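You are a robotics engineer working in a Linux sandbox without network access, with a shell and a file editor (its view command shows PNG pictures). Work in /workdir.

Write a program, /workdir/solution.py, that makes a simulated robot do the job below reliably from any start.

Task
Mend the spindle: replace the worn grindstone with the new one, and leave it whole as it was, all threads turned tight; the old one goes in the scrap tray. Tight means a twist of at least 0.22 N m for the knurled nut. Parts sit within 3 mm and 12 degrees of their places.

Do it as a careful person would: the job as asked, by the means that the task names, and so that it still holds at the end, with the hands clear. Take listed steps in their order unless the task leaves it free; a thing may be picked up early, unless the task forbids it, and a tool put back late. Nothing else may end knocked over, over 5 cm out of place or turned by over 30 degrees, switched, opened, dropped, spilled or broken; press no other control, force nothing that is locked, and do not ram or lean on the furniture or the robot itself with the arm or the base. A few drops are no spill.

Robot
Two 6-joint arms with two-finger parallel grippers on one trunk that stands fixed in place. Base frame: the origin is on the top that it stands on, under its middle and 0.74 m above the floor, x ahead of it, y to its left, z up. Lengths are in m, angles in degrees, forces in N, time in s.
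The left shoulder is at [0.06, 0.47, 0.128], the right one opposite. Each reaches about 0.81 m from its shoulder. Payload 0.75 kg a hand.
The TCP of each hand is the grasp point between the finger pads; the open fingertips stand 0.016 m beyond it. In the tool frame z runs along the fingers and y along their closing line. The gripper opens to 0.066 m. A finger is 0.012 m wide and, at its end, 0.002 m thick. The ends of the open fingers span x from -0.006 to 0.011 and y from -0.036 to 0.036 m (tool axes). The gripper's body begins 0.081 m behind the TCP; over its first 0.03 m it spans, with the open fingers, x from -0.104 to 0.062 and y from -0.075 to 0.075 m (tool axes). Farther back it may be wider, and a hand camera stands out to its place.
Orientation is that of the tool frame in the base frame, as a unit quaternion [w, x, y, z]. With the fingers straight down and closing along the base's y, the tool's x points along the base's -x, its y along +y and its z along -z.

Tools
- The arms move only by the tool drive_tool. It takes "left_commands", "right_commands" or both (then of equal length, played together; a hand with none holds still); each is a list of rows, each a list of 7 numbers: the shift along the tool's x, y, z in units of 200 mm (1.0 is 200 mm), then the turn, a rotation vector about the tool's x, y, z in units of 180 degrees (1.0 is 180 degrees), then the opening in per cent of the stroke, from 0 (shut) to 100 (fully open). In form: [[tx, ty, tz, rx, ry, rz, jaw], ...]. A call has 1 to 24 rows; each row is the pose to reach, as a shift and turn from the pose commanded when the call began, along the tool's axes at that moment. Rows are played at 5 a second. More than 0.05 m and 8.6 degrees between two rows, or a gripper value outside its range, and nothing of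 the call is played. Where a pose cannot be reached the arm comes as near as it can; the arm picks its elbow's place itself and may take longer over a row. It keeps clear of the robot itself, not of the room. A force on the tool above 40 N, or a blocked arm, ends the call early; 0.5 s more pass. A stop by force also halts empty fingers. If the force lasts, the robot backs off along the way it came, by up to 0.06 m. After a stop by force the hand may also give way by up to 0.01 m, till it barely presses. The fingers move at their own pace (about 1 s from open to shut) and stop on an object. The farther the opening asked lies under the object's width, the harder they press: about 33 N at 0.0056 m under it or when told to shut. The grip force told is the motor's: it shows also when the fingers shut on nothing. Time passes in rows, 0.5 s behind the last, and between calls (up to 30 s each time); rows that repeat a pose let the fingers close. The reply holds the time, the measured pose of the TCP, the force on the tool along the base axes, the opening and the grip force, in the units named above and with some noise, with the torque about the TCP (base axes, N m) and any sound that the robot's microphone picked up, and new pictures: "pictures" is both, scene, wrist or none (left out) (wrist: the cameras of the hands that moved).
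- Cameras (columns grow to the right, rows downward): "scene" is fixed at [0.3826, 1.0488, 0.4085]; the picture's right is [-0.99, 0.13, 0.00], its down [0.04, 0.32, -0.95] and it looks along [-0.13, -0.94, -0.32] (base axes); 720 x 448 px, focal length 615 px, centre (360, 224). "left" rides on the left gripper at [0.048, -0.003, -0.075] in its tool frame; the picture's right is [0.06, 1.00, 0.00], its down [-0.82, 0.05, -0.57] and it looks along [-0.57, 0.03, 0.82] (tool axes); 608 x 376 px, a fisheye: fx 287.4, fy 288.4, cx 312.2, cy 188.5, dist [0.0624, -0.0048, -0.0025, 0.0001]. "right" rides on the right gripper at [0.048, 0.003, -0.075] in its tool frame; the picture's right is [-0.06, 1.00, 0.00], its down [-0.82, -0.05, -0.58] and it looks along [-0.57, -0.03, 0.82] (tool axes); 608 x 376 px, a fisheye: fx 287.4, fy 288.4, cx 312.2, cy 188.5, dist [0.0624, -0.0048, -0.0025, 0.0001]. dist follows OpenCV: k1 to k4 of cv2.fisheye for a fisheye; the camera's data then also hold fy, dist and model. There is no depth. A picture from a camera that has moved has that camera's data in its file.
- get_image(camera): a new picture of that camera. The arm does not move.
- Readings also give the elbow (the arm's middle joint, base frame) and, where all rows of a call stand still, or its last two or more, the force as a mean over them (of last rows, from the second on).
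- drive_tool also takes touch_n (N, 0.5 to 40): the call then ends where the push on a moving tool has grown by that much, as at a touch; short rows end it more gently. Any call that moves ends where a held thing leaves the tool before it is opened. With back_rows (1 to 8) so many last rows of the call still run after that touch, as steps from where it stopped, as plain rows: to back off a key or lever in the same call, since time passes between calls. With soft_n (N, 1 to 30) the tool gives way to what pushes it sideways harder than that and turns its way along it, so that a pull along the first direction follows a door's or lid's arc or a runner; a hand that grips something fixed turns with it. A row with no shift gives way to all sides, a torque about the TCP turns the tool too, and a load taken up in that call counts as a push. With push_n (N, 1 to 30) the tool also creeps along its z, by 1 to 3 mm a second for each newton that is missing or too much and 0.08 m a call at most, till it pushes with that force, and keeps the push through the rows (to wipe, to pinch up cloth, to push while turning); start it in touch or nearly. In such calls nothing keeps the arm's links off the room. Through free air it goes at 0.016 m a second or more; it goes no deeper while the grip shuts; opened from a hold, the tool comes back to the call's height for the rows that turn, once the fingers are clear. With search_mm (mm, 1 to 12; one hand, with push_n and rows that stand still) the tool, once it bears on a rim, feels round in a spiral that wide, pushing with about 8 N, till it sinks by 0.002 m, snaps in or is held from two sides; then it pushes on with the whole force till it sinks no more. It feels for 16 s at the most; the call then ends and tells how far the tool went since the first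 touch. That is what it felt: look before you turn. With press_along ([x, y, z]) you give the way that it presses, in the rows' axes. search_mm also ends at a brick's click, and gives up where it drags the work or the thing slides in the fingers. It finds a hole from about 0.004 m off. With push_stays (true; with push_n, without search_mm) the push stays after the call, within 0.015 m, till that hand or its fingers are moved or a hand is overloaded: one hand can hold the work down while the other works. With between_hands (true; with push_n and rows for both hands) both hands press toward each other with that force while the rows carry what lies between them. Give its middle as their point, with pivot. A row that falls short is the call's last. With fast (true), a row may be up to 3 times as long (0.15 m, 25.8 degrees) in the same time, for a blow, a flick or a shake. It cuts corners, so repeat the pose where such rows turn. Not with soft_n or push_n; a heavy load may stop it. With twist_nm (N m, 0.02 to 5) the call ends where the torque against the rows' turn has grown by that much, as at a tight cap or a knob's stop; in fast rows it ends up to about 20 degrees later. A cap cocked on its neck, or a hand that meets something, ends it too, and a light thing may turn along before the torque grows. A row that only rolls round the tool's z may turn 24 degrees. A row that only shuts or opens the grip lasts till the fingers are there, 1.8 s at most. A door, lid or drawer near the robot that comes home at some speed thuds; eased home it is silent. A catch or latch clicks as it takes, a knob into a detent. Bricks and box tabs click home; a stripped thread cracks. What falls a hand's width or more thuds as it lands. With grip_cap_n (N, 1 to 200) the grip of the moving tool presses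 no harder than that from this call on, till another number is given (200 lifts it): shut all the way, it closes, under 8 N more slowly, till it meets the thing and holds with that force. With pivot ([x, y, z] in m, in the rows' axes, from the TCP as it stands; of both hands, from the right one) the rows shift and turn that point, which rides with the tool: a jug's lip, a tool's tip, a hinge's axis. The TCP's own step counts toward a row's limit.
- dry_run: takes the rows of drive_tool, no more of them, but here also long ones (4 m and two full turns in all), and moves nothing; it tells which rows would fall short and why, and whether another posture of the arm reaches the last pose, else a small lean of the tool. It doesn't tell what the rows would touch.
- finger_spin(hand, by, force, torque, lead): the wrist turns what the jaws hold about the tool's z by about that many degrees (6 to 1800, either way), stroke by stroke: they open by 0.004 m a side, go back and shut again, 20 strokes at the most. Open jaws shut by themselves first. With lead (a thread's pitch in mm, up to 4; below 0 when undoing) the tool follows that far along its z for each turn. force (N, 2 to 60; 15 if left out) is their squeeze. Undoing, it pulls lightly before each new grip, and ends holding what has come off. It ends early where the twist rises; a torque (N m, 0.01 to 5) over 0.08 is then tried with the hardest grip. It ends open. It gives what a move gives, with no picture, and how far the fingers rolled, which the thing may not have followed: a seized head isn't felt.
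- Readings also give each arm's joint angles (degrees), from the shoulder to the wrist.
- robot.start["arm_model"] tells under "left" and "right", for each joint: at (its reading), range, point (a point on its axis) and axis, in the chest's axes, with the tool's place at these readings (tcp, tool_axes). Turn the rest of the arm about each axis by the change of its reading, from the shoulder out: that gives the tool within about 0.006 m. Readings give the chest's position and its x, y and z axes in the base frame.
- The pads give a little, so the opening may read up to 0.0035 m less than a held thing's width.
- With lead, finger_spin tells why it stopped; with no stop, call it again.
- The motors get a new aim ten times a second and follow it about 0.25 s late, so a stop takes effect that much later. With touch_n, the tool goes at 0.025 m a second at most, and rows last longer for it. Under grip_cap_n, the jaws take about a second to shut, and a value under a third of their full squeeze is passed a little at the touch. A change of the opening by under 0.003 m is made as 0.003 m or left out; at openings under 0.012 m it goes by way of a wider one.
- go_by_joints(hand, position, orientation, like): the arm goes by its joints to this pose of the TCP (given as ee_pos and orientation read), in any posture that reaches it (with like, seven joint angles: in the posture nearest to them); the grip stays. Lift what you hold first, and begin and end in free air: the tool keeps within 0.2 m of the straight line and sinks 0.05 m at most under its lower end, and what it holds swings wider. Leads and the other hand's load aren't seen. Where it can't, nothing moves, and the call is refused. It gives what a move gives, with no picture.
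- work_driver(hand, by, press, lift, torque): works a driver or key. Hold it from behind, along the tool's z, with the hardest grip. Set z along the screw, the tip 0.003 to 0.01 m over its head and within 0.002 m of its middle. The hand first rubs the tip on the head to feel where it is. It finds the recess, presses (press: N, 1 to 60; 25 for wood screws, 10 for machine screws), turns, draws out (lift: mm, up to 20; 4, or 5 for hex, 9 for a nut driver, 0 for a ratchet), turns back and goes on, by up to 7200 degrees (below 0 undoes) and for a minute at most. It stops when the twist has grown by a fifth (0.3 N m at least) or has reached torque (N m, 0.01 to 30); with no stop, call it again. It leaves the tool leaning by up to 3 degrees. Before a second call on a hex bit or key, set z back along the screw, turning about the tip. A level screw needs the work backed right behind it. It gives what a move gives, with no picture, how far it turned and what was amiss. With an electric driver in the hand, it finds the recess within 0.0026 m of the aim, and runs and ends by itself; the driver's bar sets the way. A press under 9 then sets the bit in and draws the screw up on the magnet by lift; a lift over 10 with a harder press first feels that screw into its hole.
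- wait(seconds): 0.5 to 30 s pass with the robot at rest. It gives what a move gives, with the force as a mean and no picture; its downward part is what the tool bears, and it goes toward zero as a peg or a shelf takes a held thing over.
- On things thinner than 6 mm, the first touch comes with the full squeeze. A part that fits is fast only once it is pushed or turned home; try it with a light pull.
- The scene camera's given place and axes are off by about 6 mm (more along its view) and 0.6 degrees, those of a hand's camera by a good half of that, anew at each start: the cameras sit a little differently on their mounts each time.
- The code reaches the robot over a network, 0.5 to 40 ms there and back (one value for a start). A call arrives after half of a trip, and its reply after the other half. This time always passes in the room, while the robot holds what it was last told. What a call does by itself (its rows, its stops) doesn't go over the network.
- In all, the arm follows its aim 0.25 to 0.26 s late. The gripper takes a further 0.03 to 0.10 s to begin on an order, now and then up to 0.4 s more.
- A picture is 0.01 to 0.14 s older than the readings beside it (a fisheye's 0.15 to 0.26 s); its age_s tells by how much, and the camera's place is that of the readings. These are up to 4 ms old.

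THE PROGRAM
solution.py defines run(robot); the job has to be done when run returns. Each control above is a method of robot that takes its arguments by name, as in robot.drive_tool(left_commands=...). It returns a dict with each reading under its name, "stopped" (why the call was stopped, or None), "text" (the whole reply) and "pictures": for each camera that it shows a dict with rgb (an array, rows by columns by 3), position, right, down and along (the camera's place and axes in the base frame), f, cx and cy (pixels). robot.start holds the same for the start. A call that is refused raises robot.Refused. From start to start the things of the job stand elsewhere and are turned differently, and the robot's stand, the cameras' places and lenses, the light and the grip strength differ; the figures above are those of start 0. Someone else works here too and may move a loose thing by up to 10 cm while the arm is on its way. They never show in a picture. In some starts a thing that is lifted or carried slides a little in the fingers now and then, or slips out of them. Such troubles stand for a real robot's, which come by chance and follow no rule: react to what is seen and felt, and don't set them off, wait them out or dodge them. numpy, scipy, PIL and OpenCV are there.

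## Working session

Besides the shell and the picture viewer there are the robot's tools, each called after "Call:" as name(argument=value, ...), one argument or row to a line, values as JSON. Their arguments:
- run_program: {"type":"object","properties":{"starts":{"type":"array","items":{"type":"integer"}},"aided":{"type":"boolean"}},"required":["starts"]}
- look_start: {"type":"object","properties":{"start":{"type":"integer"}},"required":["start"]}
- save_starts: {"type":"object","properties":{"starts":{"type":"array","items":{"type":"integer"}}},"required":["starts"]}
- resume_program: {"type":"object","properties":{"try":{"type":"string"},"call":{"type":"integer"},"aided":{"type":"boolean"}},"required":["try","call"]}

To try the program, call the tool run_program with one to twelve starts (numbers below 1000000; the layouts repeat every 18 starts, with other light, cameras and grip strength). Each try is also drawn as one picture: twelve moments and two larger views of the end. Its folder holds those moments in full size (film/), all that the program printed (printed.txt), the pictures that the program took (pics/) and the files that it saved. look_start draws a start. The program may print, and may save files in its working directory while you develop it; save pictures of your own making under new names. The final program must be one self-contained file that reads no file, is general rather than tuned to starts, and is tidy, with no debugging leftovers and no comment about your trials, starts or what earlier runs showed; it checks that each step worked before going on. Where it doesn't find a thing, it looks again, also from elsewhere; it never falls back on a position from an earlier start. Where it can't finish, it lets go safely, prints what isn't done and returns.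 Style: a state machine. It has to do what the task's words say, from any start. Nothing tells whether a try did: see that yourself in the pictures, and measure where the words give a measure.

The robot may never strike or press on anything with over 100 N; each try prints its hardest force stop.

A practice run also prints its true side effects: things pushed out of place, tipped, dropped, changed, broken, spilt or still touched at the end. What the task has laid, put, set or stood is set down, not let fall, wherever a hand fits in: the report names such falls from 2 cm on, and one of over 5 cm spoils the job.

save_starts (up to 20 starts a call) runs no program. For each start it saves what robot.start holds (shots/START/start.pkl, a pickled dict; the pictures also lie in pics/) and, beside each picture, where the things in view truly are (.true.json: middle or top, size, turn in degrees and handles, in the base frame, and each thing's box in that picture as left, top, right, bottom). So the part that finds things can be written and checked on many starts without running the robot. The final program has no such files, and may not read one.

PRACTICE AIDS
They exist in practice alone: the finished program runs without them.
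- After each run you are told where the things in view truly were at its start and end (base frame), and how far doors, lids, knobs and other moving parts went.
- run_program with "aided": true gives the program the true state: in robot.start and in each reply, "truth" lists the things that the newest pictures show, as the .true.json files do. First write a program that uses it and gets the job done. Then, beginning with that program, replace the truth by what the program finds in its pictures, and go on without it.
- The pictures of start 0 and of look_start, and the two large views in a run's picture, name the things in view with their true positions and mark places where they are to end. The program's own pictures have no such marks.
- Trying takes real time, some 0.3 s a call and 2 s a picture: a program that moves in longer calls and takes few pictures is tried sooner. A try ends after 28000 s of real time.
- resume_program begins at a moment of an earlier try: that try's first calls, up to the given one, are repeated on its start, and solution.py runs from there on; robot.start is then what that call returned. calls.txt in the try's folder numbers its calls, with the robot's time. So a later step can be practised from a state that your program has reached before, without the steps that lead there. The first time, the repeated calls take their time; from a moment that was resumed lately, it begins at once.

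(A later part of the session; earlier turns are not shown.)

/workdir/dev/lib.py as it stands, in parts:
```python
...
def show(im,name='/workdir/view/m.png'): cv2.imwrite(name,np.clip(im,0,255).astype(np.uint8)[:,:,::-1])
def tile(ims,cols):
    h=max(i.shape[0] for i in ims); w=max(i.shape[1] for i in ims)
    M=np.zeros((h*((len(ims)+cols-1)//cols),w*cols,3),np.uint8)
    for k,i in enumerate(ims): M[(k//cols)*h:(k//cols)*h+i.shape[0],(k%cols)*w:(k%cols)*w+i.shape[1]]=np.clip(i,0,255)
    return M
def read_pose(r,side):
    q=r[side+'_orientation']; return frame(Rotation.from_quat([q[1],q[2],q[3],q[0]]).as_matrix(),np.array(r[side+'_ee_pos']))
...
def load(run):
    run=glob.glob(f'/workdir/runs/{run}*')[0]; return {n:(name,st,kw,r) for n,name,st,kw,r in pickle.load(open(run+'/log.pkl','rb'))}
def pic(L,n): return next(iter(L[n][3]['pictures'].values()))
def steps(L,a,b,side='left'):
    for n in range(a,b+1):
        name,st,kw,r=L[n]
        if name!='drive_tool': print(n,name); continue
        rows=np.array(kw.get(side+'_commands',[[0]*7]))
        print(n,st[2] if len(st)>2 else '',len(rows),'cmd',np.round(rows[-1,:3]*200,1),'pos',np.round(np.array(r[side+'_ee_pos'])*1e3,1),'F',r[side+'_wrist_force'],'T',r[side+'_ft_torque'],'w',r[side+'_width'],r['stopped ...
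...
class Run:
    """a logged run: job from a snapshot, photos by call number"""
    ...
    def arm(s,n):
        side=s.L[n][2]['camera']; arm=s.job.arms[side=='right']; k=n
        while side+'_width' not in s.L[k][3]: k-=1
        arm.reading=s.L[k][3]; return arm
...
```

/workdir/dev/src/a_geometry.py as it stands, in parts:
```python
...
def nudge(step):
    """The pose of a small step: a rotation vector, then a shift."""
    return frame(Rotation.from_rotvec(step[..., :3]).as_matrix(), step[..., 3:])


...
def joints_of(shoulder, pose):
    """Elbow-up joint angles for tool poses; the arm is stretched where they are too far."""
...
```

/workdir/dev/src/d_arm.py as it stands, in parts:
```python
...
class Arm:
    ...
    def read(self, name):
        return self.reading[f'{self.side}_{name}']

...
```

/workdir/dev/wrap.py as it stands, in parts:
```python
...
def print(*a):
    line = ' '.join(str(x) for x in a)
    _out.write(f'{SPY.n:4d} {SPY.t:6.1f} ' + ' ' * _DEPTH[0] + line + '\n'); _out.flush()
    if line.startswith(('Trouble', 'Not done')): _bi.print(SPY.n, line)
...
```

Call:
run_program(
  starts=[108,109,110,111,112,113,115,119,121,122,123,125],
  aided=true,
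)

```text
start 108: the program ran to its end; ended at 2260 s after 1627 calls; force stops 1, the hardest at 40 N; side effects: none; picture: runs/036_start108/film.png
truly, at the start (base frame, m): new grindstone middle [0.165, 0.057, 0.013], turned 56.0 degrees; clamp flange middle [0.247, 0.177, 0.093], turned -135.0 degrees; knurled nut middle [0.247, 0.177, 0.107], turned -135.0 degrees; wheel guard middle [0.248, 0.177, 0.08], turned -135.0 degrees; worn grindstone middle [0.247, 0.177, 0.074], turned -135.0 degrees; scrap tray top [0.453, 0.396, 0.004], turned -135.0 degrees; scrap tray middle [0.453, 0.396, 0.011], turned -135.0 degrees; leaflet middle [0.398, 0.029, 0.133], turned -136.0 degrees
truly, at the end (base frame, m): new grindstone middle [0.248, 0.177, 0.074], turned 95.0 degrees; clamp flange middle [0.393, 0.487, 0.007], turned 81.0 degrees; knurled nut middle [0.336, 0.277, 0.007], turned -126.0 degrees; wheel guard middle [0.211, 0.423, 0.068], turned 164.0 degrees; worn grindstone middle [0.454, 0.396, 0.017], turned -95.0 degrees; scrap tray top [0.453, 0.396, 0.004], turned -135.0 degrees; scrap tray middle [0.453, 0.396, 0.011], turned -135.0 degrees
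42 INJECT guard
43 Trouble while trying to take off the guard: injected drop
82 Trouble while trying to take off the guard: the left arm did not get there: stopped in row 6 (left hand): the force on the tool passed its limit at 40 N (the readings are from after the stop); the commanded pose is now the measured one
289 INJECT new stone
290 Trouble while trying to fit the new stone: injected drop
392 INJECT flange
394 Trouble while trying to fit the flange: injected drop
658 Trouble while trying to fit the flange: no hand gets the flange to the spindle
895 Trouble while trying to fit the flange: no hand gets the flange to the spindle
1137 Trouble while trying to fit the flange: no hand gets the flange to the spindle
1380 Trouble while trying to fit the flange: no hand gets the flange to the spindle
1624 Trouble while trying to fit the flange: no hand gets the flange to the spindle
1625 Not done: fit the flange; start the nut on its thread; run the nut down; tighten the nut; fit the guard; check that all is in place
calls 1627 t 2260.2 real 3212 from 14:24:58 cpu 537

start 109: the program ran to its end; ended at 829 s after 648 calls; force stops 0; side effects: none; picture: runs/036_start109/film.png
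truly, at the start (base frame, m): new grindstone middle [0.23, 0.049, 0.013], turned -135.0 degrees; clamp flange middle [0.177, 0.177, 0.093], turned -135.0 degrees; wheel guard middle [0.177, 0.177, 0.08], turned -135.0 degrees; worn grindstone middle [0.177, 0.177, 0.074], turned -135.0 degrees; scrap tray top [0.382, 0.396, 0.004], turned -135.0 degrees; scrap tray middle [0.382, 0.396, 0.011], turned -135.0 degrees; leaflet middle [0.289, -0.129, 0.133], turned -140.0 degrees
truly, at the end (base frame, m): new grindstone middle [0.177, 0.177, 0.074], turned -85.0 degrees; clamp flange middle [0.177, 0.177, 0.093], turned 154.0 degrees; wheel guard middle [0.177, 0.177, 0.08], turned -138.0 degrees; worn grindstone middle [0.383, 0.398, 0.017], turned -75.0 degrees; scrap tray top [0.382, 0.396, 0.004], turned -135.0 degrees; scrap tray middle [0.382, 0.396, 0.011], turned -135.0 degrees; leaflet middle [0.289, -0.129, 0.133], turned -140.0 degrees
42 INJECT guard
43 Trouble while trying to take off the guard: injected drop
337 INJECT flange
338 Trouble while trying to fit the flange: injected drop
362 Trouble while trying to fit the flange: the fingers have not closed on the flange
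445 INJECT nut
447 Trouble while trying to start the nut on its thread: injected drop
calls 648 t 829.4 real 1275 from 14:24:38 cpu 115

start 110: the program ran to its end; ended at 890 s after 656 calls; force stops 0; side effects: none; picture: runs/036_start110/film.png
truly, at the start (base frame, m): new grindstone middle [0.192, 0.027, 0.013], turned 18.0 degrees; clamp flange middle [0.247, 0.177, 0.093], turned -135.0 degrees; knurled nut middle [0.247, 0.177, 0.107], turned -135.0 degrees; wheel guard middle [0.248, 0.177, 0.08], turned -135.0 degrees; worn grindstone middle [0.247, 0.177, 0.074], turned -135.0 degrees; scrap tray top [0.453, 0.396, 0.004], turned -135.0 degrees; scrap tray middle [0.453, 0.396, 0.011], turned -135.0 degrees
truly, at the end (base frame, m): new grindstone middle [0.248, 0.177, 0.074], turned -63.0 degrees; clamp flange middle [0.248, 0.177, 0.093], turned -128.0 degrees; knurled nut middle [0.247, 0.177, 0.107], turned -50.0 degrees; wheel guard middle [0.384, 0.301, 0.037], turned -43.0 degrees; worn grindstone middle [0.458, 0.401, 0.017], turned -88.0 degrees; scrap tray top [0.462, 0.404, 0.004], turned -136.0 degrees; scrap tray middle [0.462, 0.404, 0.011], turned -136.0 degrees
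294 INJECT flange
296 Trouble while trying to fit the flange: injected drop
363 INJECT nut
365 Trouble while trying to start the nut on its thread: injected drop
643 INJECT guard
645 Trouble while trying to fit the guard: injected drop
655 Trouble while trying to fit the guard: no pose within reach is clear of the things around
655 Trouble while trying to fit the guard: no pose within reach is clear of the things around
655 Trouble while trying to fit the guard: no pose within reach is clear of the things around
655 Trouble while trying to fit the guard: no pose within reach is clear of the things around
655 Trouble while trying to fit the guard: no pose within reach is clear of the things around
655 Not done: fit the guard; check that all is in place
calls 656 t 890.1 real 1360 from 14:25:16 cpu 162

start 111: the program ran to its end; ended at 541 s after 309 calls; force stops 0; side effects: none; picture: runs/036_start111/film.png
truly, at the start (base frame, m): new grindstone middle [0.183, 0.276, 0.013], turned -14.0 degrees; clamp flange middle [0.15, 0.0, 0.093], turned 90.0 degrees; wheel guard middle [0.15, 0.0, 0.08], turned 90.0 degrees; worn grindstone middle [0.15, 0.0, 0.074], turned 90.0 degrees; scrap tray top [0.16, -0.3, 0.004], turned 90.0 degrees; scrap tray middle [0.16, -0.3, 0.011], turned 90.0 degrees
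truly, at the end (base frame, m): new grindstone middle [0.183, 0.276, 0.013], turned -14.0 degrees; clamp flange middle [0.231, 0.079, 0.008], turned -170.0 degrees; knurled nut middle [0.095, 0.154, 0.007], turned 109.0 degrees; wheel guard middle [0.296, 0.103, 0.068], turned 90.0 degrees; worn grindstone middle [0.15, 0.0, 0.074], turned 90.0 degrees; scrap tray top [0.16, -0.3, 0.004], turned 90.0 degrees; scrap tray middle [0.16, -0.3, 0.011], turned 90.0 degrees
255 INJECT flange
256 Trouble while trying to take off the flange: injected drop
308 Trouble while trying to take off the flange: no pose within reach is clear of the things around
308 Trouble while trying to take off the flange: no pose within reach is clear of the things around
308 Trouble while trying to take off the flange: no pose within reach is clear of the things around
308 Trouble while trying to take off the flange: no pose within reach is clear of the things around
308 Trouble while trying to take off the flange: no pose within reach is clear of the things around
308 Not done: take off the flange; put the worn stone in the scrap tray; fit the new stone; fit the flange; start the nut on its thread; run the nut down; tighten the nut; fit the guard; check that all is in place
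calls 309 t 540.6 real 886 from 14:24:37 cpu 119

start 112: the program ran to its end; ended at 1144 s after 801 calls; force stops 0; side effects: none; picture: runs/036_start112/film.png
truly, at the start (base frame, m): new grindstone middle [0.169, 0.275, 0.013], turned -93.0 degrees; clamp flange middle [0.15, 0.1, 0.093], turned 90.0 degrees; wheel guard middle [0.15, 0.1, 0.08], turned 90.0 degrees; worn grindstone middle [0.15, 0.1, 0.074], turned 90.0 degrees; scrap tray top [0.16, -0.2, 0.004], turned 90.0 degrees; scrap tray middle [0.16, -0.2, 0.011], turned 90.0 degrees
truly, at the end (base frame, m): new grindstone middle [0.15, 0.1, 0.074], turned -135.0 degrees; clamp flange middle [0.15, 0.1, 0.093], turned 18.0 degrees; wheel guard middle [0.15, 0.1, 0.08], turned 92.0 degrees; worn grindstone middle [0.16, -0.207, 0.017], turned -174.0 degrees; scrap tray top [0.16, -0.2, 0.004], turned 90.0 degrees; scrap tray middle [0.16, -0.2, 0.011], turned 90.0 degrees
42 INJECT guard
43 Trouble while trying to take off the guard: injected drop
68 Trouble while trying to take off the guard: the left arm did not get there: stopped in row 3 (left hand): the held thing left the tool; the commanded pose is now the measured one
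248 INJECT nut
249 Trouble while trying to unscrew the nut: injected drop
370 INJECT flange
371 Trouble while trying to take off the flange: injected drop
401 Trouble while trying to put the worn stone in the scrap tray: the left arm did not get there: stopped in row 21 (left hand): the held thing left the tool; the commanded pose is now the measured one
670 Trouble while trying to tighten the nut: the nut took only 0.17 N m
688 Trouble while trying to tighten the nut: the nut took only 0.20 N m
705 Trouble while trying to tighten the nut: the nut took only 0.22 N m
calls 801 t 1144.0 real 1681 from 14:24:58 cpu 175

start 113: the program ran to its end; ended at 834 s after 654 calls; force stops 0; side effects: none; picture: runs/036_start113/film.png
truly, at the start (base frame, m): new grindstone middle [0.115, 0.082, 0.013], turned 161.0 degrees; clamp flange middle [0.247, 0.177, 0.093], turned -135.0 degrees; knurled nut middle [0.247, 0.177, 0.107], turned -135.0 degrees; wheel guard middle [0.248, 0.177, 0.08], turned -135.0 degrees; worn grindstone middle [0.247, 0.177, 0.074], turned -135.0 degrees; scrap tray top [0.453, 0.396, 0.004], turned -135.0 degrees; scrap tray middle [0.453, 0.396, 0.011], turned -135.0 degrees
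truly, at the end (base frame, m): new grindstone middle [0.247, 0.177, 0.074], turned -179.0 degrees; clamp flange middle [0.248, 0.177, 0.093], turned -142.0 degrees; knurled nut middle [0.247, 0.177, 0.107], turned 29.0 degrees; wheel guard middle [0.248, 0.177, 0.08], turned -133.0 degrees; worn grindstone middle [0.454, 0.394, 0.017], turned -96.0 degrees; scrap tray top [0.453, 0.396, 0.004], turned -135.0 degrees; scrap tray middle [0.453, 0.396, 0.011], turned -135.0 degrees
160 INJECT nut
161 Trouble while trying to unscrew the nut: injected drop
183 INJECT flange
184 Trouble while trying to take off the flange: injected drop
501 INJECT guard
503 Trouble while trying to fit the guard: injected drop
calls 654 t 833.8 real 1244 from 14:25:26 cpu 132

start 115: the program ran to its end; ended at 133 s after 62 calls; force stops 0; side effects: none; picture: runs/036_start115/film.png
truly, at the start (base frame, m): new grindstone middle [0.112, 0.027, 0.013], turned -164.0 degrees; clamp flange middle [0.247, 0.177, 0.093], turned -135.0 degrees; wheel guard middle [0.248, 0.177, 0.08], turned -135.0 degrees; worn grindstone middle [0.247, 0.177, 0.074], turned -135.0 degrees; scrap tray top [0.453, 0.396, 0.004], turned -135.0 degrees; scrap tray middle [0.453, 0.396, 0.011], turned -135.0 degrees; leaflet middle [0.377, 0.01, 0.133], turned -139.0 degrees
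truly, at the end (base frame, m): new grindstone middle [0.112, 0.027, 0.013], turned -164.0 degrees; clamp flange middle [0.247, 0.177, 0.093], turned -135.0 degrees; knurled nut middle [0.247, 0.177, 0.107], turned -135.0 degrees; wheel guard middle [-0.047, 0.183, 0.037], turned -23.0 degrees; worn grindstone middle [0.247, 0.177, 0.074], turned -135.0 degrees; scrap tray top [0.453, 0.396, 0.004], turned -135.0 degrees; scrap tray middle [0.453, 0.396, 0.011], turned -135.0 degrees
44 INJECT guard
45 Trouble while trying to take off the guard: injected drop
61 Trouble while trying to take off the guard: no pose within reach is clear of the things around
61 Trouble while trying to take off the guard: no pose within reach is clear of the things around
61 Trouble while trying to take off the guard: no pose within reach is clear of the things around
61 Trouble while trying to take off the guard: no pose within reach is clear of the things around
61 Trouble while trying to take off the guard: no pose within reach is clear of the things around
61 Not done: take off the guard; unscrew the nut; take off the flange; put the worn stone in the scrap tray; fit the new stone; fit the flange; start the nut on its thread; run the nut down; tighten the nut; fit the guard; check that all is in place
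calls 62 t 133.0 real 332 from 14:24:38 cpu 61

start 119: the program ran to its end; ended at 235 s after 141 calls; force stops 0; side effects: wh guard is still touched; picture: runs/036_start119/film.png
truly, at the start (base frame, m): new grindstone middle [0.029, -0.114, 0.013], turned -49.0 degrees; clamp flange middle [0.177, 0.106, 0.093], turned -135.0 degrees; wheel guard middle [0.177, 0.106, 0.08], turned -135.0 degrees; worn grindstone middle [0.177, 0.106, 0.074], turned -135.0 degrees; scrap tray top [0.382, 0.325, 0.004], turned -135.0 degrees; scrap tray middle [0.382, 0.325, 0.011], turned -135.0 degrees; leaflet middle [0.435, 0.031, 0.133], turned -138.0 degrees
truly, at the end (base frame, m): new grindstone middle [0.029, -0.114, 0.013], turned -49.0 degrees; clamp flange middle [0.177, 0.106, 0.093], turned -135.0 degrees; knurled nut middle [0.177, 0.106, 0.107], turned -135.0 degrees; wheel guard middle [0.068, 0.319, 0.038], turned -73.0 degrees; worn grindstone middle [0.177, 0.106, 0.074], turned -135.0 degrees; scrap tray top [0.382, 0.325, 0.004], turned -135.0 degrees; scrap tray middle [0.382, 0.325, 0.011], turned -135.0 degrees
44 INJECT guard
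45 Trouble while trying to take off the guard: injected drop
102 Trouble while trying to take off the guard: the left arm did not get there: out of reach
112 Trouble while trying to take off the guard: the left arm did not get there: out of reach
122 Trouble while trying to take off the guard: the left arm did not get there: out of reach
132 Trouble while trying to take off the guard: the left arm did not get there: out of reach
139 Trouble while trying to take off the guard: the left arm did not get there: out of reach
139 Not done: take off the guard; unscrew the nut; take off the flange; put the worn stone in the scrap tray; fit the new stone; fit the flange; start the nut on its thread; run the nut down; tighten the nut; fit the guard; check that all is in place
calls 141 t 234.7 real 431 from 14:25:31 cpu 66

start 121: the program ran to its end; ended at 1944 s after 813 calls; force stops 0; side effects: wh nut on the floor; picture: runs/036_start121/film.png
truly, at the start (base frame, m): new grindstone middle [0.198, 0.14, 0.013], turned 20.0 degrees; clamp flange middle [0.177, -0.035, 0.093], turned 135.0 degrees; wheel guard middle [0.177, -0.036, 0.08], turned 135.0 degrees; worn grindstone middle [0.177, -0.035, 0.074], turned 135.0 degrees; scrap tray top [0.396, -0.24, 0.004], turned 135.0 degrees; scrap tray middle [0.396, -0.24, 0.011], turned 135.0 degrees
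truly, at the end (base frame, m): new grindstone middle [0.176, -0.035, 0.074], turned 101.0 degrees; clamp flange middle [0.177, -0.036, 0.093], turned 60.0 degrees; wheel guard middle [0.203, -0.22, 0.068], turned 136.0 degrees; worn grindstone middle [0.393, -0.234, 0.017], turned 165.0 degrees; scrap tray top [0.397, -0.24, 0.004], turned 135.0 degrees; scrap tray middle [0.397, -0.24, 0.011], turned 135.0 degrees
49 INJECT guard
50 Trouble while trying to take off the guard: injected drop
237 INJECT flange
238 Trouble while trying to take off the flange: injected drop
461 INJECT nut
463 Trouble while trying to start the nut on its thread: injected drop
614 Trouble while trying to start the nut on its thread: the nut is not to be seen
677 Trouble while trying to start the nut on its thread: the nut is not to be seen
753 Trouble while trying to start the nut on its thread: the nut is not to be seen
811 Trouble while trying to start the nut on its thread: no pose within reach is clear of the things around
811 Trouble while trying to start the nut on its thread: no pose within reach is clear of the things around
811 Not done: start the nut on its thread; run the nut down; tighten the nut; fit the guard; check that all is in place
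calls 813 t 1943.5 real 2881 from 14:24:55 cpu 823

start 122: the program ran to its end; ended at 764 s after 617 calls; force stops 0; side effects: none; picture: runs/036_start122/film.png
truly, at the start (base frame, m): new grindstone middle [0.108, -0.063, 0.013], turned -173.0 degrees; clamp flange middle [0.247, 0.177, 0.093], turned -135.0 degrees; knurled nut middle [0.247, 0.177, 0.107], turned -135.0 degrees; wheel guard middle [0.248, 0.177, 0.08], turned -135.0 degrees; worn grindstone middle [0.247, 0.177, 0.074], turned -135.0 degrees; scrap tray top [0.453, 0.396, 0.004], turned -135.0 degrees; scrap tray middle [0.453, 0.396, 0.011], turned -135.0 degrees
truly, at the end (base frame, m): new grindstone middle [0.247, 0.177, 0.074], turned 102.0 degrees; clamp flange middle [0.247, 0.177, 0.093], turned -25.0 degrees; knurled nut middle [0.247, 0.177, 0.107], turned 0.0 degrees; wheel guard middle [0.248, 0.177, 0.08], turned -133.0 degrees; worn grindstone middle [0.453, 0.392, 0.017], turned -85.0 degrees; scrap tray top [0.454, 0.396, 0.004], turned -135.0 degrees; scrap tray middle [0.454, 0.396, 0.011], turned -135.0 degrees
161 INJECT nut
162 Trouble while trying to unscrew the nut: injected drop
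219 INJECT flange
220 Trouble while trying to take off the flange: injected drop
310 INJECT new stone
312 Trouble while trying to fit the new stone: injected drop
536 INJECT guard
537 Trouble while trying to fit the guard: injected drop
calls 617 t 763.8 real 1161 from 14:24:37 cpu 108

start 123: the program ran to its end; ended at 774 s after 558 calls; force stops 0; side effects: none; picture: runs/036_start123/film.png
truly, at the start (base frame, m): new grindstone middle [0.091, 0.278, 0.013], turned -117.0 degrees; clamp flange middle [0.15, 0.1, 0.093], turned 90.0 degrees; knurled nut middle [0.15, 0.1, 0.107], turned 90.0 degrees; wheel guard middle [0.15, 0.1, 0.08], turned 90.0 degrees; worn grindstone middle [0.15, 0.1, 0.074], turned 90.0 degrees; scrap tray top [0.16, -0.2, 0.004], turned 90.0 degrees; scrap tray middle [0.16, -0.2, 0.011], turned 90.0 degrees
truly, at the end (base frame, m): new grindstone middle [0.15, 0.1, 0.074], turned 30.0 degrees; clamp flange middle [0.15, 0.1, 0.093], turned -144.0 degrees; knurled nut middle [0.167, 0.003, 0.007], turned -73.0 degrees; wheel guard middle [0.304, 0.2, 0.068], turned 145.0 degrees; worn grindstone middle [0.156, -0.2, 0.017], turned 150.0 degrees; scrap tray top [0.16, -0.2, 0.004], turned 90.0 degrees; scrap tray middle [0.16, -0.2, 0.011], turned 90.0 degrees
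45 INJECT guard
46 Trouble while trying to take off the guard: injected drop
224 INJECT nut
225 Trouble while trying to unscrew the nut: injected drop
247 INJECT flange
248 Trouble while trying to take off the flange: injected drop
364 INJECT new stone
365 Trouble while trying to fit the new stone: injected drop
458 Trouble while trying to start the nut on its thread: the fingers do not get round the nut
480 Trouble while trying to start the nut on its thread: the fingers do not get round the nut
497 Trouble while trying to start the nut on its thread: the fingers do not get round the nut
511 Trouble while trying to start the nut on its thread: the fingers do not get round the nut
537 Trouble while trying to start the nut on its thread: the fingers do not get round the nut
555 Trouble while trying to start the nut on its thread: the fingers do not get round the nut
556 Not done: start the nut on its thread; run the nut down; tighten the nut; fit the guard; check that all is in place
calls 558 t 774.3 real 1165 from 14:25:28 cpu 132

start 125: the program ran to its end; ended at 1431 s after 598 calls; force stops 0; side effects: none; picture: runs/036_start125/film.png
truly, at the start (base frame, m): new grindstone middle [0.073, 0.101, 0.013], turned -167.0 degrees; clamp flange middle [0.248, -0.106, 0.093], turned 135.0 degrees; knurled nut middle [0.248, -0.106, 0.107], turned 135.0 degrees; wheel guard middle [0.247, -0.106, 0.08], turned 135.0 degrees; worn grindstone middle [0.248, -0.106, 0.074], turned 135.0 degrees; scrap tray top [0.481, -0.301, 0.004], turned 127.0 degrees; leaflet middle [0.174, -0.282, 0.133], turned 149.0 degrees; scrap tray middle [0.481, -0.301, 0.011], turned 127.0 degrees
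truly, at the end (base frame, m): new grindstone middle [0.073, 0.101, 0.013], turned -167.0 degrees; clamp flange middle [0.247, -0.106, 0.093], turned 135.0 degrees; knurled nut middle [0.374, -0.187, 0.007], turned -58.0 degrees; wheel guard middle [0.405, -0.487, 0.068], turned 125.0 degrees; worn grindstone middle [0.247, -0.106, 0.074], turned 135.0 degrees; scrap tray top [0.481, -0.301, 0.004], turned 127.0 degrees; leaflet middle [0.175, -0.28, 0.133], turned 149.0 degrees; scrap tray middle [0.481, -0.301, 0.011], turned 127.0 degrees
204 INJECT flange
205 Trouble while trying to take off the flange: injected drop
273 Trouble while trying to take off the flange: the flange is not to be seen
329 Trouble while trying to take off the flange: the right arm did not get there: out of reach
407 Trouble while trying to take off the flange: the flange is not to be seen
499 Trouble while trying to take off the flange: the flange is not to be seen
595 Trouble while trying to take off the flange: the flange is not to be seen
595 Not done: take off the flange; put the worn stone in the scrap tray; fit the new stone; fit the flange; start the nut on its thread; run the nut down; tighten the nut; fit the guard; check that all is in place
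calls 598 t 1430.6 real 2166 from 14:25:00 cpu 564
```

```bash
cd /workdir; v(){ grep -v "fit_part" runs/036_start$1/out.txt | awk -v a=$2 -v b=$3 '$1>=a && $1<=b' | cut -c1-${4:-200}; }; v 108 42 130; echo; v 108 392 500 170 | grep -v "travel\|settle"
```

```text
  42   80.8   ** stopped: None heard: pop
  42   80.8  = left 
  42   80.8  park left spindle
  42   80.8   choose_spot left spindle = (260.0,360.0,0.0)@-135 
  42   80.8    INJECT guard
  43   83.4    ** stopped: None heard: thud
  43   83.4 Trouble while trying to take off the guard: injected drop
  43   83.4 recover 
  45   86.5 guard_off 
  45   86.5  seek guard
  45   86.5   look_at None (274.4,270.2,0.0)
  46   88.1    travel . left (289.8,251.8,182.8) y-50/l20 = None miss (0.5,-1.7,-3.2)
  47   88.1   = . 
  47   88.1   find_lying [..] guard (274.4,270.2,0.0) 0.2 = [..] [t1 (431.4,198.5,-5.3) q0.33 w-15]
  47   88.1   look_at None (424.4,270.2,0.0)
  48   91.2    travel . left (419.2,276.4,184.2) y-50/l10 = None miss (-0.5,2.6,-1.5)
  49   91.2   = . 
  49   91.2   find_lying [..] guard (424.4,270.2,0.0) 0.2 = [..] 
  49   91.2   look_at None (320.8,412.9,0.0)
  50   94.2    travel . left (336.2,394.5,182.8) y-50/l20 = None miss (2.2,-3.1,0.4)
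  51   94.2   = . 
  51   94.2   find_lying [..] guard (320.8,412.9,0.0) 0.2 = [..] [t26 (313.4,518.7,10.1) q0.34 w20] [t90 (232.3,487.0,34.7) q0.47 w17] [t54 (301.4,563.1,34.7) q0.28 w7]
  51   94.2   look_at None (153.1,358.4,0.0)
  52  100.7    travel . left (168.5,340.0,182.8) y-50/l20 = None miss (0.8,1.4,-0.7)
  53  100.7   = . 
  53  100.7   find_lying [..] guard (153.1,358.4,0.0) 0.2 = [..] [t88 (355.4,525.4,31.3) q0.63 w55] [t90 (249.0,493.0,32.3) q0.68 w50] [t51 (300.7,510.2,29.6) q0.38 w-5]
  53  100.7   examine guard (291.0,505.3,33.5)
  53  100.7    look_at left (291.0,505.3,33.5) 28 23.13
  54  107.0     travel . left (364.7,547.8,197.1) y30/l40 = None miss (0.2,0.2,1.0)
  55  107.0    = . 
  55  107.0    look_at left (291.0,505.3,33.5) 28 143.1
  56  110.1     travel . left (229.8,540.6,203.8) y-30/l-10 = None miss (-0.8,-1.0,-1.0)
  57  110.1    = . 
  57  110.1    find_lying [..] guard (291.0,505.3,0.0) 0.05 = [..] [t90 (352.8,517.3,29.7) q0.73 w147] [t90 (352.8,517.3,29.6) q0.73 w144] [t87 (353.9,516.1,26.4) q0.67 w122]
  57  110.1    put guard (352.8,517.3,29.7) y-163/l-90 = None tilt 90 to -163 mid (288.2,497.5,29.2) true (287.0,501.0,37.0) tilt 90
  57  110.1   = True 
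  57  110.1  take guard table
  57  110.1   face_guard 
  57  110.1   choose_grip guard table = (left, (230.8,475.3,34.0) y11/l-8) 
  57  110.1   take_hold left guard (230.8,475.3,34.0) y11/l-8
  59  123.9    travel . left (231.4,449.0,89.2) y11/l-8 = None miss (1.5,0.5,1.6)
  60  123.9    track . guard = True (353.8,522.7,37.7) tilt 90 to -162 mid (289.5,502.3,37.9) true (287.0,501.0,37.0) tilt 90
  69  132.0    settle left (232.3,479.7,68.3) y11/l-7 = None miss (0.0,0.1,0.4) 0.2deg
  70  132.0    track . guard = True (354.3,523.0,37.9) tilt 91 to -163 mid (289.7,503.4,37.0) true (287.0,501.0,37.0) tilt 90
  77  137.6    lower left (232.2,481.3,41.5) y10/l-8 5 = False miss (-0.2,-0.1,0.7) F [-0.3, -0.6, 2.9]
  79  139.2    check_hold left guard = . hold (-126.0,0.9,29.3) w 0.0239 tip 90.7 err(67.3,23.0,47.9) tilt 90 yaw 108.0
  79  139.2   = True w 0.0239 hold (-126.0,0.9,29.3)
  80  140.5  = left 
  80  140.5  park left spindle
  80  140.5   choose_spot left spindle = (239.9,360.1,0.1)@-70 
  82  149.5    ** stopped: stopped in row 6 (left hand): the force on the tool passed its limit at 40 N (the readings are from after the stop); the commanded pose is now the measured one heard: None
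  82  149.5 Trouble while trying to take off the guard: the left arm did not get there: stopped in row 6 (left hand): the force on the tool passed its limit at 40 N (the readings are from after the st
  82  149.5 recover 
  84  152.0 guard_off 
  84  152.0  seek guard
  84  152.0   look_at None (218.4,446.2,0.0)
  85  153.8    travel . left (236.8,461.6,182.8) y40/l20 = None miss (-0.5,-0.1,-1.6)
  86  153.8   = . 
  86  153.8   find_lying [..] guard (218.4,446.2,0.0) 0.2 = [..] [t0 (213.0,423.7,-1.5) q0.90 w69] [t0 (213.0,423.7,-1.5) q0.90 w68] [t23 (193.0,389.7,9.2) q0.49 w14]
  86  153.8   examine guard (212.9,423.9,66.0)
  86  153.8    look_at left (212.9,423.9,66.0) 28 39.05
  87  160.2     travel . left (278.1,478.5,229.6) y40/l40 = None miss (0.7,1.1,1.1)
  88  160.2    = . 
  88  160.2    look_at left (212.9,423.9,66.0) 28 159
  89  163.4     travel . left (146.5,448.0,236.3) y-20/l-10 = None miss (-1.4,-0.2,0.4)
  90  163.4    = . 
  90  163.4    find_lying [..] guard (212.9,423.9,0.0) 0.05 = [..] [t0 (215.1,425.1,-4.7) q0.75 w174] [t0 (215.1,425.1,-4.7) q0.75 w174] [t0 (215.1,425.1,-4.7) q0.75 w173]
  90  163.4    put guard (215.1,425.1,-4.7)@-0 = None tilt 0 to -75 mid (215.1,425.1,62.8) true (211.0,423.0,68.0) tilt 0
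  90  163.4   = True 
  90  163.4 nut_off 
  90  163.4  unscrew 
  90  163.4   take_hold left nut (251.8,182.3,120.0) y90/l-0
  91  176.3    travel . left (251.8,182.3,176.0) y90/l-0 = None miss (1.9,3.3,-5.6)
  92  176.3    track . nut = True (251.7,180.6,101.5) err(4.7,3.6,1.5) tilt 0 yaw -135.0
  95  179.1    settle left (251.7,183.1,137.5) y90/l-0 = None miss (-0.3,0.4,0.3) 0.2deg
  96  179.1    track . nut = True (251.7,181.2,100.7) err(4.7,4.2,0.7) tilt 0 yaw -135.0
 101  183.0    lower left (251.7,183.7,120.7) y90/l-0 5 = False miss (-0.2,-0.2,-0.2) F [0.4, -1.2, 2.4]
 103  184.2    check_hold left nut = . hold (2.3,0.3,17.8) w 0.0322 tip 0.0 err(4.5,4.7,1.6) tilt 0 yaw -135.0
 103  184.2   = True w 0.0322 hold (2.3,0.3,17.8)
 107  190.1    track . nut = True (250.5,180.2,101.9) err(3.5,3.2,1.9) tilt 0 yaw -135.0
 111  196.4   turn_nut 170 450 = False foot (250.5,180.2,103.3) T 0.03 F [2.1, -1.2, 3.0] w 0.0329 err(3.5,3.2,2.3) tilt 0 yaw 143.0
 115  202.1    track . nut = True (251.0,180.2,103.2) err(4.0,3.2,2.2) tilt 0 yaw 144.0
 120  209.4   turn_nut 170 450 = False foot (251.0,180.2,104.6) T 0.07 F [-1.4, 2.4, 7.3] w 0.0332 err(4.0,3.2,1.6) tilt 0 yaw 64.0
 124  215.1    track . nut = True (250.6,180.3,104.8) err(3.6,3.3,1.8) tilt 0 yaw 64.0
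 130  223.2   turn_nut 170 450 = False foot (250.6,180.3,106.1) T 0.05 F [-0.9, 1.8, 7.8] w 0.0322 err(3.6,3.3,2.1) tilt 0 yaw -16.0

 392  522.2   = left 
 392  522.2   fit_on left
 392  522.2     INJECT flange
 394  526.0 Trouble while trying to fit the flange: injected drop
 394  526.0 recover 
 396  529.1 flange_on 
 396  529.1  seek flange
 396  529.1   put flange (251.8,179.8,86.0)@-110 = None tilt 0 to 0 mid (251.8,179.8,93.0) true (148.0,278.0,15.0) tilt 124
 396  529.1   look_at left (251.8,179.8,100.0) 15
 398  530.9   = . 
 398  530.9   track . flange = False (251.8,179.8,86.0) err(80.8,-88.2,86.0) tilt 180 yaw 73.0
 398  530.9   look_at None (251.2,177.9,0.0)
 400  532.8   = . 
 400  532.8   find_lying [..] flange (251.2,177.9,0.0) 0.2 = [..] [t113 (170.0,167.4,16.9) q0.33 w-8] [t144 (170.1,169.2,16.5) q0.32 w-8] [t146 (170.6,167.0,15.4) q0.31 w
 400  532.8   look_at None (401.2,177.9,0.0)
 402  537.1   = . 
 402  537.1   find_lying [..] flange (401.2,177.9,0.0) 0.2 = [..] [t122 (335.5,189.6,15.7) q0.42 w2] [t138 (332.4,190.7,11.3) q0.41 w1] [t151 (242.1,94.7,16.5) q0.40 w-1]
 402  537.1   look_at None (297.5,320.5,0.0)
 404  541.7   = . 
 404  541.7   find_lying [..] flange (297.5,320.5,0.0) 0.2 = [..] [t176 (172.3,269.0,12.4) q0.76 w35] [t177 (173.0,269.2,13.8) q0.76 w35] [t166 (171.2,268.4,10.6) q0.76 w
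 404  541.7   examine flange (171.8,269.0,5.4)
 404  541.7    look_at left (171.8,269.0,5.4) 28 71.87
 406  546.6    = . 
 406  546.6    look_at left (171.8,269.0,5.4) 28 191.9
 408  550.5    = . 
 408  550.5    find_lying [..] flange (171.8,269.0,0.0) 0.05 = [..] [t179 (175.7,270.8,14.3) q0.83 w82] [t179 (175.8,270.8,13.9) q0.83 w82] [t179 (175.8,270.8,13.9) q0.83
 408  550.5    put flange (175.7,270.8,14.3) y180/l1 = None tilt 179 to 35 mid (175.7,270.9,7.3) true (171.0,268.0,7.0) tilt 180
 408  550.5   = True 
 408  550.5  bring flange spindle
 408  550.5   take flange spindle
 408  550.5    choose_grip flange spindle = (left, (176.1,270.5,20.4) y-30/l-10) 
 408  550.5    take_hold left flange (176.1,270.5,20.4) y-30/l-10
 411  560.1     track . flange = True (176.1,270.7,14.8) tilt 179 to -34 mid (176.2,270.6,7.8) true (171.0,268.0,7.0) tilt 180
 415  563.4     track . flange = True (175.0,270.5,14.7) tilt 179 to -45 mid (175.1,270.4,7.7) true (171.0,268.0,7.0) tilt 180
 422  568.9     lower left (175.4,270.3,20.8) y-30/l-11 5 = False miss (0.2,-0.1,-0.4) F [0.0, -1.5, 3.3]
 424  570.3     check_hold left flange = . hold (0.4,0.1,4.8) w 0.0381 tip 178.4 err(4.7,1.6,14.9) tilt 180 yaw 73.0
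 424  570.3    = True w 0.0381 hold (0.4,0.1,4.8)
 425  572.0   = left 
 425  572.0   park left spindle
 425  572.0    choose_spot left spindle = (381.0,505.6,19.0) y-55/l-45 
 428  582.1    check_hold left flange = . hold (-1.2,0.1,4.0) w 0.0381 tip 124.2 err(3.3,8.4,30.0) tilt 123 yaw 177.0
 428  582.1    set_down left (381.0,505.6,19.0) y-55/l-45
 438  589.8     lower left (381.5,507.6,4.7) y80/l45 5 = True miss (0.8,-0.0,19.5) F [-6.5, -2.1, 9.1]
 438  589.8     put flange (381.9,505.6,20.5) y-55/l-46 = None tilt 125 to -100 mid (380.9,499.9,16.5) true (378.0,497.0,15.0) tilt 124
 440  592.3    let_go left table = None 
 440  592.3   take flange spindle
 440  592.3    seek flange
 440  592.3     look_at None (381.9,505.6,0.0)
 444  596.3     = . 
 444  596.3     find_lying [..] flange (381.9,505.6,0.0) 0.2 = [..] [t176 (378.2,488.5,21.5) q1.00 w57] [t173 (378.0,488.7,21.4) q1.00 w56] [t175 (378.1,488.7,20.9) q1.00
 444  596.3     examine flange (378.2,489.0,14.5)
 444  596.3      look_at left (378.2,489.0,14.5) 28 7.765
 446  602.2      = . 
 446  602.2      look_at left (378.2,489.0,14.5) 28 127.8
 448  605.3      = . 
 448  605.3      find_lying [..] flange (378.2,489.0,0.0) 0.05 = [..] [t179 (378.0,486.9,14.0) q0.85 w86] [t180 (378.0,486.8,13.7) q0.84 w84] [t179 (378.0,486.9,14.0) q0.
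 448  605.3      put flange (378.0,486.9,14.0) y180/l-1 = None tilt 179 to 150 mid (377.9,486.9,7.0) true (376.0,486.0,7.0) tilt 180
 448  605.3     = True 
 448  605.3    choose_grip flange spindle = (left, (375.4,494.1,18.1) y110/l30) 
 448  605.3    take_hold left flange (375.4,494.1,18.1) y110/l30
 451  616.8     track . flange = True (377.8,488.2,17.3) tilt 180 to 164 mid (377.7,488.3,10.3) true (376.0,486.0,7.0) tilt 180
 455  619.9     track . flange = True (377.9,488.3,16.5) tilt 180 to -36 mid (377.9,488.3,9.5) true (376.0,486.0,7.0) tilt 180
 462  625.4     lower left (375.2,495.6,20.6) y110/l30 5 = False miss (0.1,0.1,0.3) F [1.4, 1.2, 1.4]
 464  626.8     check_hold left flange = . hold (5.6,0.1,7.2) w 0.0381 tip 179.2 err(1.2,2.0,17.4) tilt 180 yaw -176.0
 464  626.8    = True w 0.0381 hold (5.6,0.1,7.2)
 465  628.3   = left 
 465  628.3   park left spindle
 465  628.3    choose_spot left spindle = (375.1,502.9,19.1) y48/l-16 
 467  636.0    check_hold left flange = . hold (7.0,0.2,7.4) w 0.0381 tip 125.2 err(-4.4,4.6,31.4) tilt 125 yaw 50.0
 467  636.0    set_down left (375.1,502.9,19.1) y48/l-16
 476  643.0     lower left (377.7,501.1,10.8) y-30/l-25 5 = True miss (1.5,0.1,20.1) F [0.3, 0.0, 7.2]
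 476  643.0     put flange (376.6,503.0,21.2) y48/l-16 = None tilt 125 to -30 mid (381.6,500.1,17.2) true (381.0,499.0,15.0) tilt 125
 478  645.5    let_go left table = None 
 478  645.5   take flange spindle
 478  645.5    seek flange
 478  645.5     look_at None (376.6,503.0,0.0)
 482  650.2     = . 
 482  650.2     find_lying [..] flange (376.6,503.0,0.0) 0.2 = [..] [t170 (392.3,494.7,21.0) q1.00 w56] [t170 (392.3,494.6,21.0) q1.00 w56] [t174 (392.6,494.4,20.9) q1.00
 482  650.2     examine flange (393.5,494.5,14.1)
 482  650.2      look_at left (393.5,494.5,14.1) 28 5.754
 484  654.9      = . 
 484  654.9      look_at left (393.5,494.5,14.1) 28 125.8
 486  657.7      = . 
 486  657.7      find_lying [..] flange (393.5,494.5,0.0) 0.05 = [..] [t179 (392.2,493.2,14.0) q0.91 w97] [t179 (392.2,493.2,14.0) q0.91 w97] [t179 (392.1,493.2,14.1) q0.
 486  657.7      put flange (392.2,493.2,14.0) y0/l0 = None tilt 179 to -112 mid (392.1,493.0,7.0) true (391.0,493.0,7.0) tilt 180
 486  657.7     = True 
 486  657.7    choose_grip flange spindle = (left, (389.5,500.5,18.0) y111/l31) 
 486  657.7    take_hold left flange (389.5,500.5,18.0) y111/l31
 490  673.3     track . flange = True (392.2,494.4,17.3) tilt 179 to -99 mid (392.2,494.2,10.3) true (391.0,493.0,7.0) tilt 180
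```

```bash
cd /workdir; python3 - <<'E'
exec(open('/workdir/dev/lib.py').read())
L=load('036_start108'); steps(L,76,84)
for n in range(79,85):
    r=L[n][3]
    if 't' in r: print(n,r['t'],r['left_joint angles'],_short if 0 else '', [ (t['centre'],t['tilt']) for t in r.get('truth',[]) if t['name']=='wheel guard' and 'centre' in t])
R=Run('036_start108'); arm=R.job.arms[0]
base=read_pose(L[80][3],'left')
for n in (81,82):
    rows=np.array(L[n][2]['left_commands']); 
    for row in rows[::2]:
        p=base@nudge(np.r_[row[3:6]*np.pi,row[:3]*.2]); print(n,(p[:3,3]*1e3).round(),np.degrees(joints_of(arm.shoulder,p)).round(),p[:3,2].round(2))
    base=base@nudge(np.r_[rows[-1,3:6]*np.pi,rows[-1,:3]*.2])
print(L[82][3]['text'])
show(tile([pic(L,n)['rgb'] for n in (60,70,79,86)],2))
E
```

```text
76 follow 1 cmd [ 0.2 -2.   3.6] pos [232.6 482.4  46.3] F [0.3, -1.1, 2.5] T [0.13, 0.11, 0.15] w 0.0657 
77 follow 1 cmd [ 0.3 -3.   1.3] pos [232.5 481.6  43.8] F [-0.3, -0.6, 2.9] T [0.14, 0.11, 0.17] w 0.0657 
78 set_fingers 2 cmd [ 0.  0. -0.] pos [232.6 481.1  42.8] F [1.0, -1.5, 3.5] T [-0.04, 0.06, 0.04] w 0.0239 
79 get_image
80 follow 3 cmd [ -5.9  20.1 -26.9] pos [231.2 481.2  73. ] F [-0.2, 1.4, -5.6] T [-0.15, -0.05, -0.12] w 0.0236 
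81 follow 24 cmd [  47.7   64.  -156.7] pos [179.1 414.6 229.7] F [1.9, 0.6, -1.1] T [-0.02, -0.18, 0.03] w 0.0236 
82 follow 17 cmd [-56.5 -89.3  16.8] pos [182.5 388.4 205. ] F [-1.7, 0.8, -0.1] T [0.09, -0.19, 0.02] w 0.022 stopped in row 6 (left hand): the force on the tool passed its limit at 40 N (the readings are from after the stop); the commanded pose is now the measured one
83 set_fingers 2 cmd [-0.  0. -0.] pos [182.6 388.3 205.2] F [-0.4, -0.7, -0.5] T [0.08, -0.18, 0.0] w 0.022 
84 set_fingers 2 cmd [ 0. -0.  0.] pos [182.6 388.6 205.3] F [0.6, -0.2, -1.0] T [-0.03, -0.02, 0.04] w 0.0657 
80 140.5 [35.3, -10.5, 0.0, 145.9, -33.8, 76.2, 62.7]  [([0.281, 0.509, 0.053], 75)]
81 147.8 [9.5, -20.1, 0.0, 119.1, 11.7, 119.1, 44.9]  [([0.191, 0.44, 0.172], 30)]
82 149.5 [2.4, -16.5, 0.0, 125.4, 24.7, 113.9, 44.4]  [([0.187, 0.407, 0.15], 19)]
83 150.4 [2.4, -16.5, 0.0, 125.3, 24.8, 113.9, 44.6]  [([0.187, 0.407, 0.15], 19)]
84 152.0 [2.3, -16.5, 0.0, 125.3, 24.7, 113.9, 44.7]  [([0.211, 0.423, 0.068], 1)]
81 [231. 481.  95.] [-35. -14. 144.  33.  81. -59.] [-0.02  0.67 -0.74]
81 [231. 481. 139.] [-35. -20. 139.  33.  90. -53.] [-0.02  0.67 -0.74]
81 [232. 481. 182.] [-35. -24. 133.  33.  99. -48.] [-0.02  0.68 -0.74]
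81 [217. 476. 169.] [-30. -22. 132.  26.  99. -46.] [-0.18  0.6  -0.78]
81 [207. 469. 163.] [-27. -21. 132.  19. 100. -45.] [-0.29  0.51 -0.81]
81 [205. 470. 119.] [-27. -17. 138.  19.  91. -48.] [-0.29  0.51 -0.81]
81 [199. 459. 115.] [-23. -16. 136.  13.  91. -46.] [-0.39  0.4  -0.83]
81 [191. 453. 130.] [-21. -17. 134.   9.  96. -44.] [-0.45  0.33 -0.83]
81 [184. 443. 138.] [-17. -17. 133.   3.  99. -43.] [-0.53  0.22 -0.82]
81 [186. 443. 181.] [-17. -20. 126.   3. 108. -42.] [-0.51  0.22 -0.83]
81 [187. 442. 225.] [-17. -22. 119.   4. 117. -42.] [-0.51  0.22 -0.83]
81 [179. 427. 228.] [-13. -20. 119.  -5. 119. -43.] [-0.62  0.06 -0.78]
82 [177. 404. 228.] [ -6. -19. 121. -18. 120. -46.] [-0.68 -0.2  -0.7 ]
82 [180. 394. 210.] [ -2. -17. 124. -23. 116. -45.] [-0.68 -0.33 -0.65]
82 [179. 392. 172.] [ -2. -14. 130. -23. 109. -42.] [-0.69 -0.35 -0.64]
82 [191. 375. 182.] [  4. -11. 131. -34. 110. -41.] [-0.65 -0.57 -0.51]
82 [200. 370. 171.] [  8.  -8. 134. -38. 108. -39.] [-0.6  -0.67 -0.43]
82 [212. 366. 166.] [ 11.  -4. 135. -43. 106. -36.] [-0.53 -0.77 -0.34]
82 [227. 366. 165.] [ 15.  -0. 137. -49. 107. -33.] [-0.45 -0.87 -0.23]
82 [239. 369. 154.] [ 18.   5. 138. -52. 105. -28.] [-0.37 -0.92 -0.15]
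82 [239. 369. 154.] [ 18.   5. 138. -52. 105. -28.] [-0.37 -0.92 -0.15]
t: 149.5
left_ee_pos: [0.1825, 0.3884, 0.205]
left_orientation: [-0.412, -0.318, 0.852, -0.055]
left_wrist_force: [-1.7, 0.8, -0.1]
left_ft_torque: [0.09, -0.19, 0.02]
left_width: 0.022
left_gripper_force: 29.9
left_joint angles: [2.4, -16.5, 0.0, 125.4, 24.7, 113.9, 44.4]
left_elbow: [0.0321, 0.471, 0.4329]
right_ee_pos: [0.2955, -0.4139, 0.3303]
right_orientation: [0.004, 0.02, 1.0, 0.023]
right_wrist_force: [1.0, -0.1, 0.2]
right_ft_torque: [-0.03, -0.01, 0.0]
right_width: 0.066
right_gripper_force: 0.0
right_joint angles: [11.4, -19.6, 0.0, 90.3, 2.6, 108.4, 14.4]
right_elbow: [0.0159, -0.4789, 0.431]
left joints allow a turn about the tool's z of: [220.0, -130.0]
chest position: [0.0001, -0.0, 0.1279]
chest axes: [[1.0, 0.0, 0.0], [0.0, 1.0, 0.0], [0.0, 0.0, 1.0]]
stops so far: 1, the hardest at 40 N
stopped in row 6 (left hand): the force on the tool passed its limit at 40 N (the readings are from after the stop); the commanded pose is now the measured one
```

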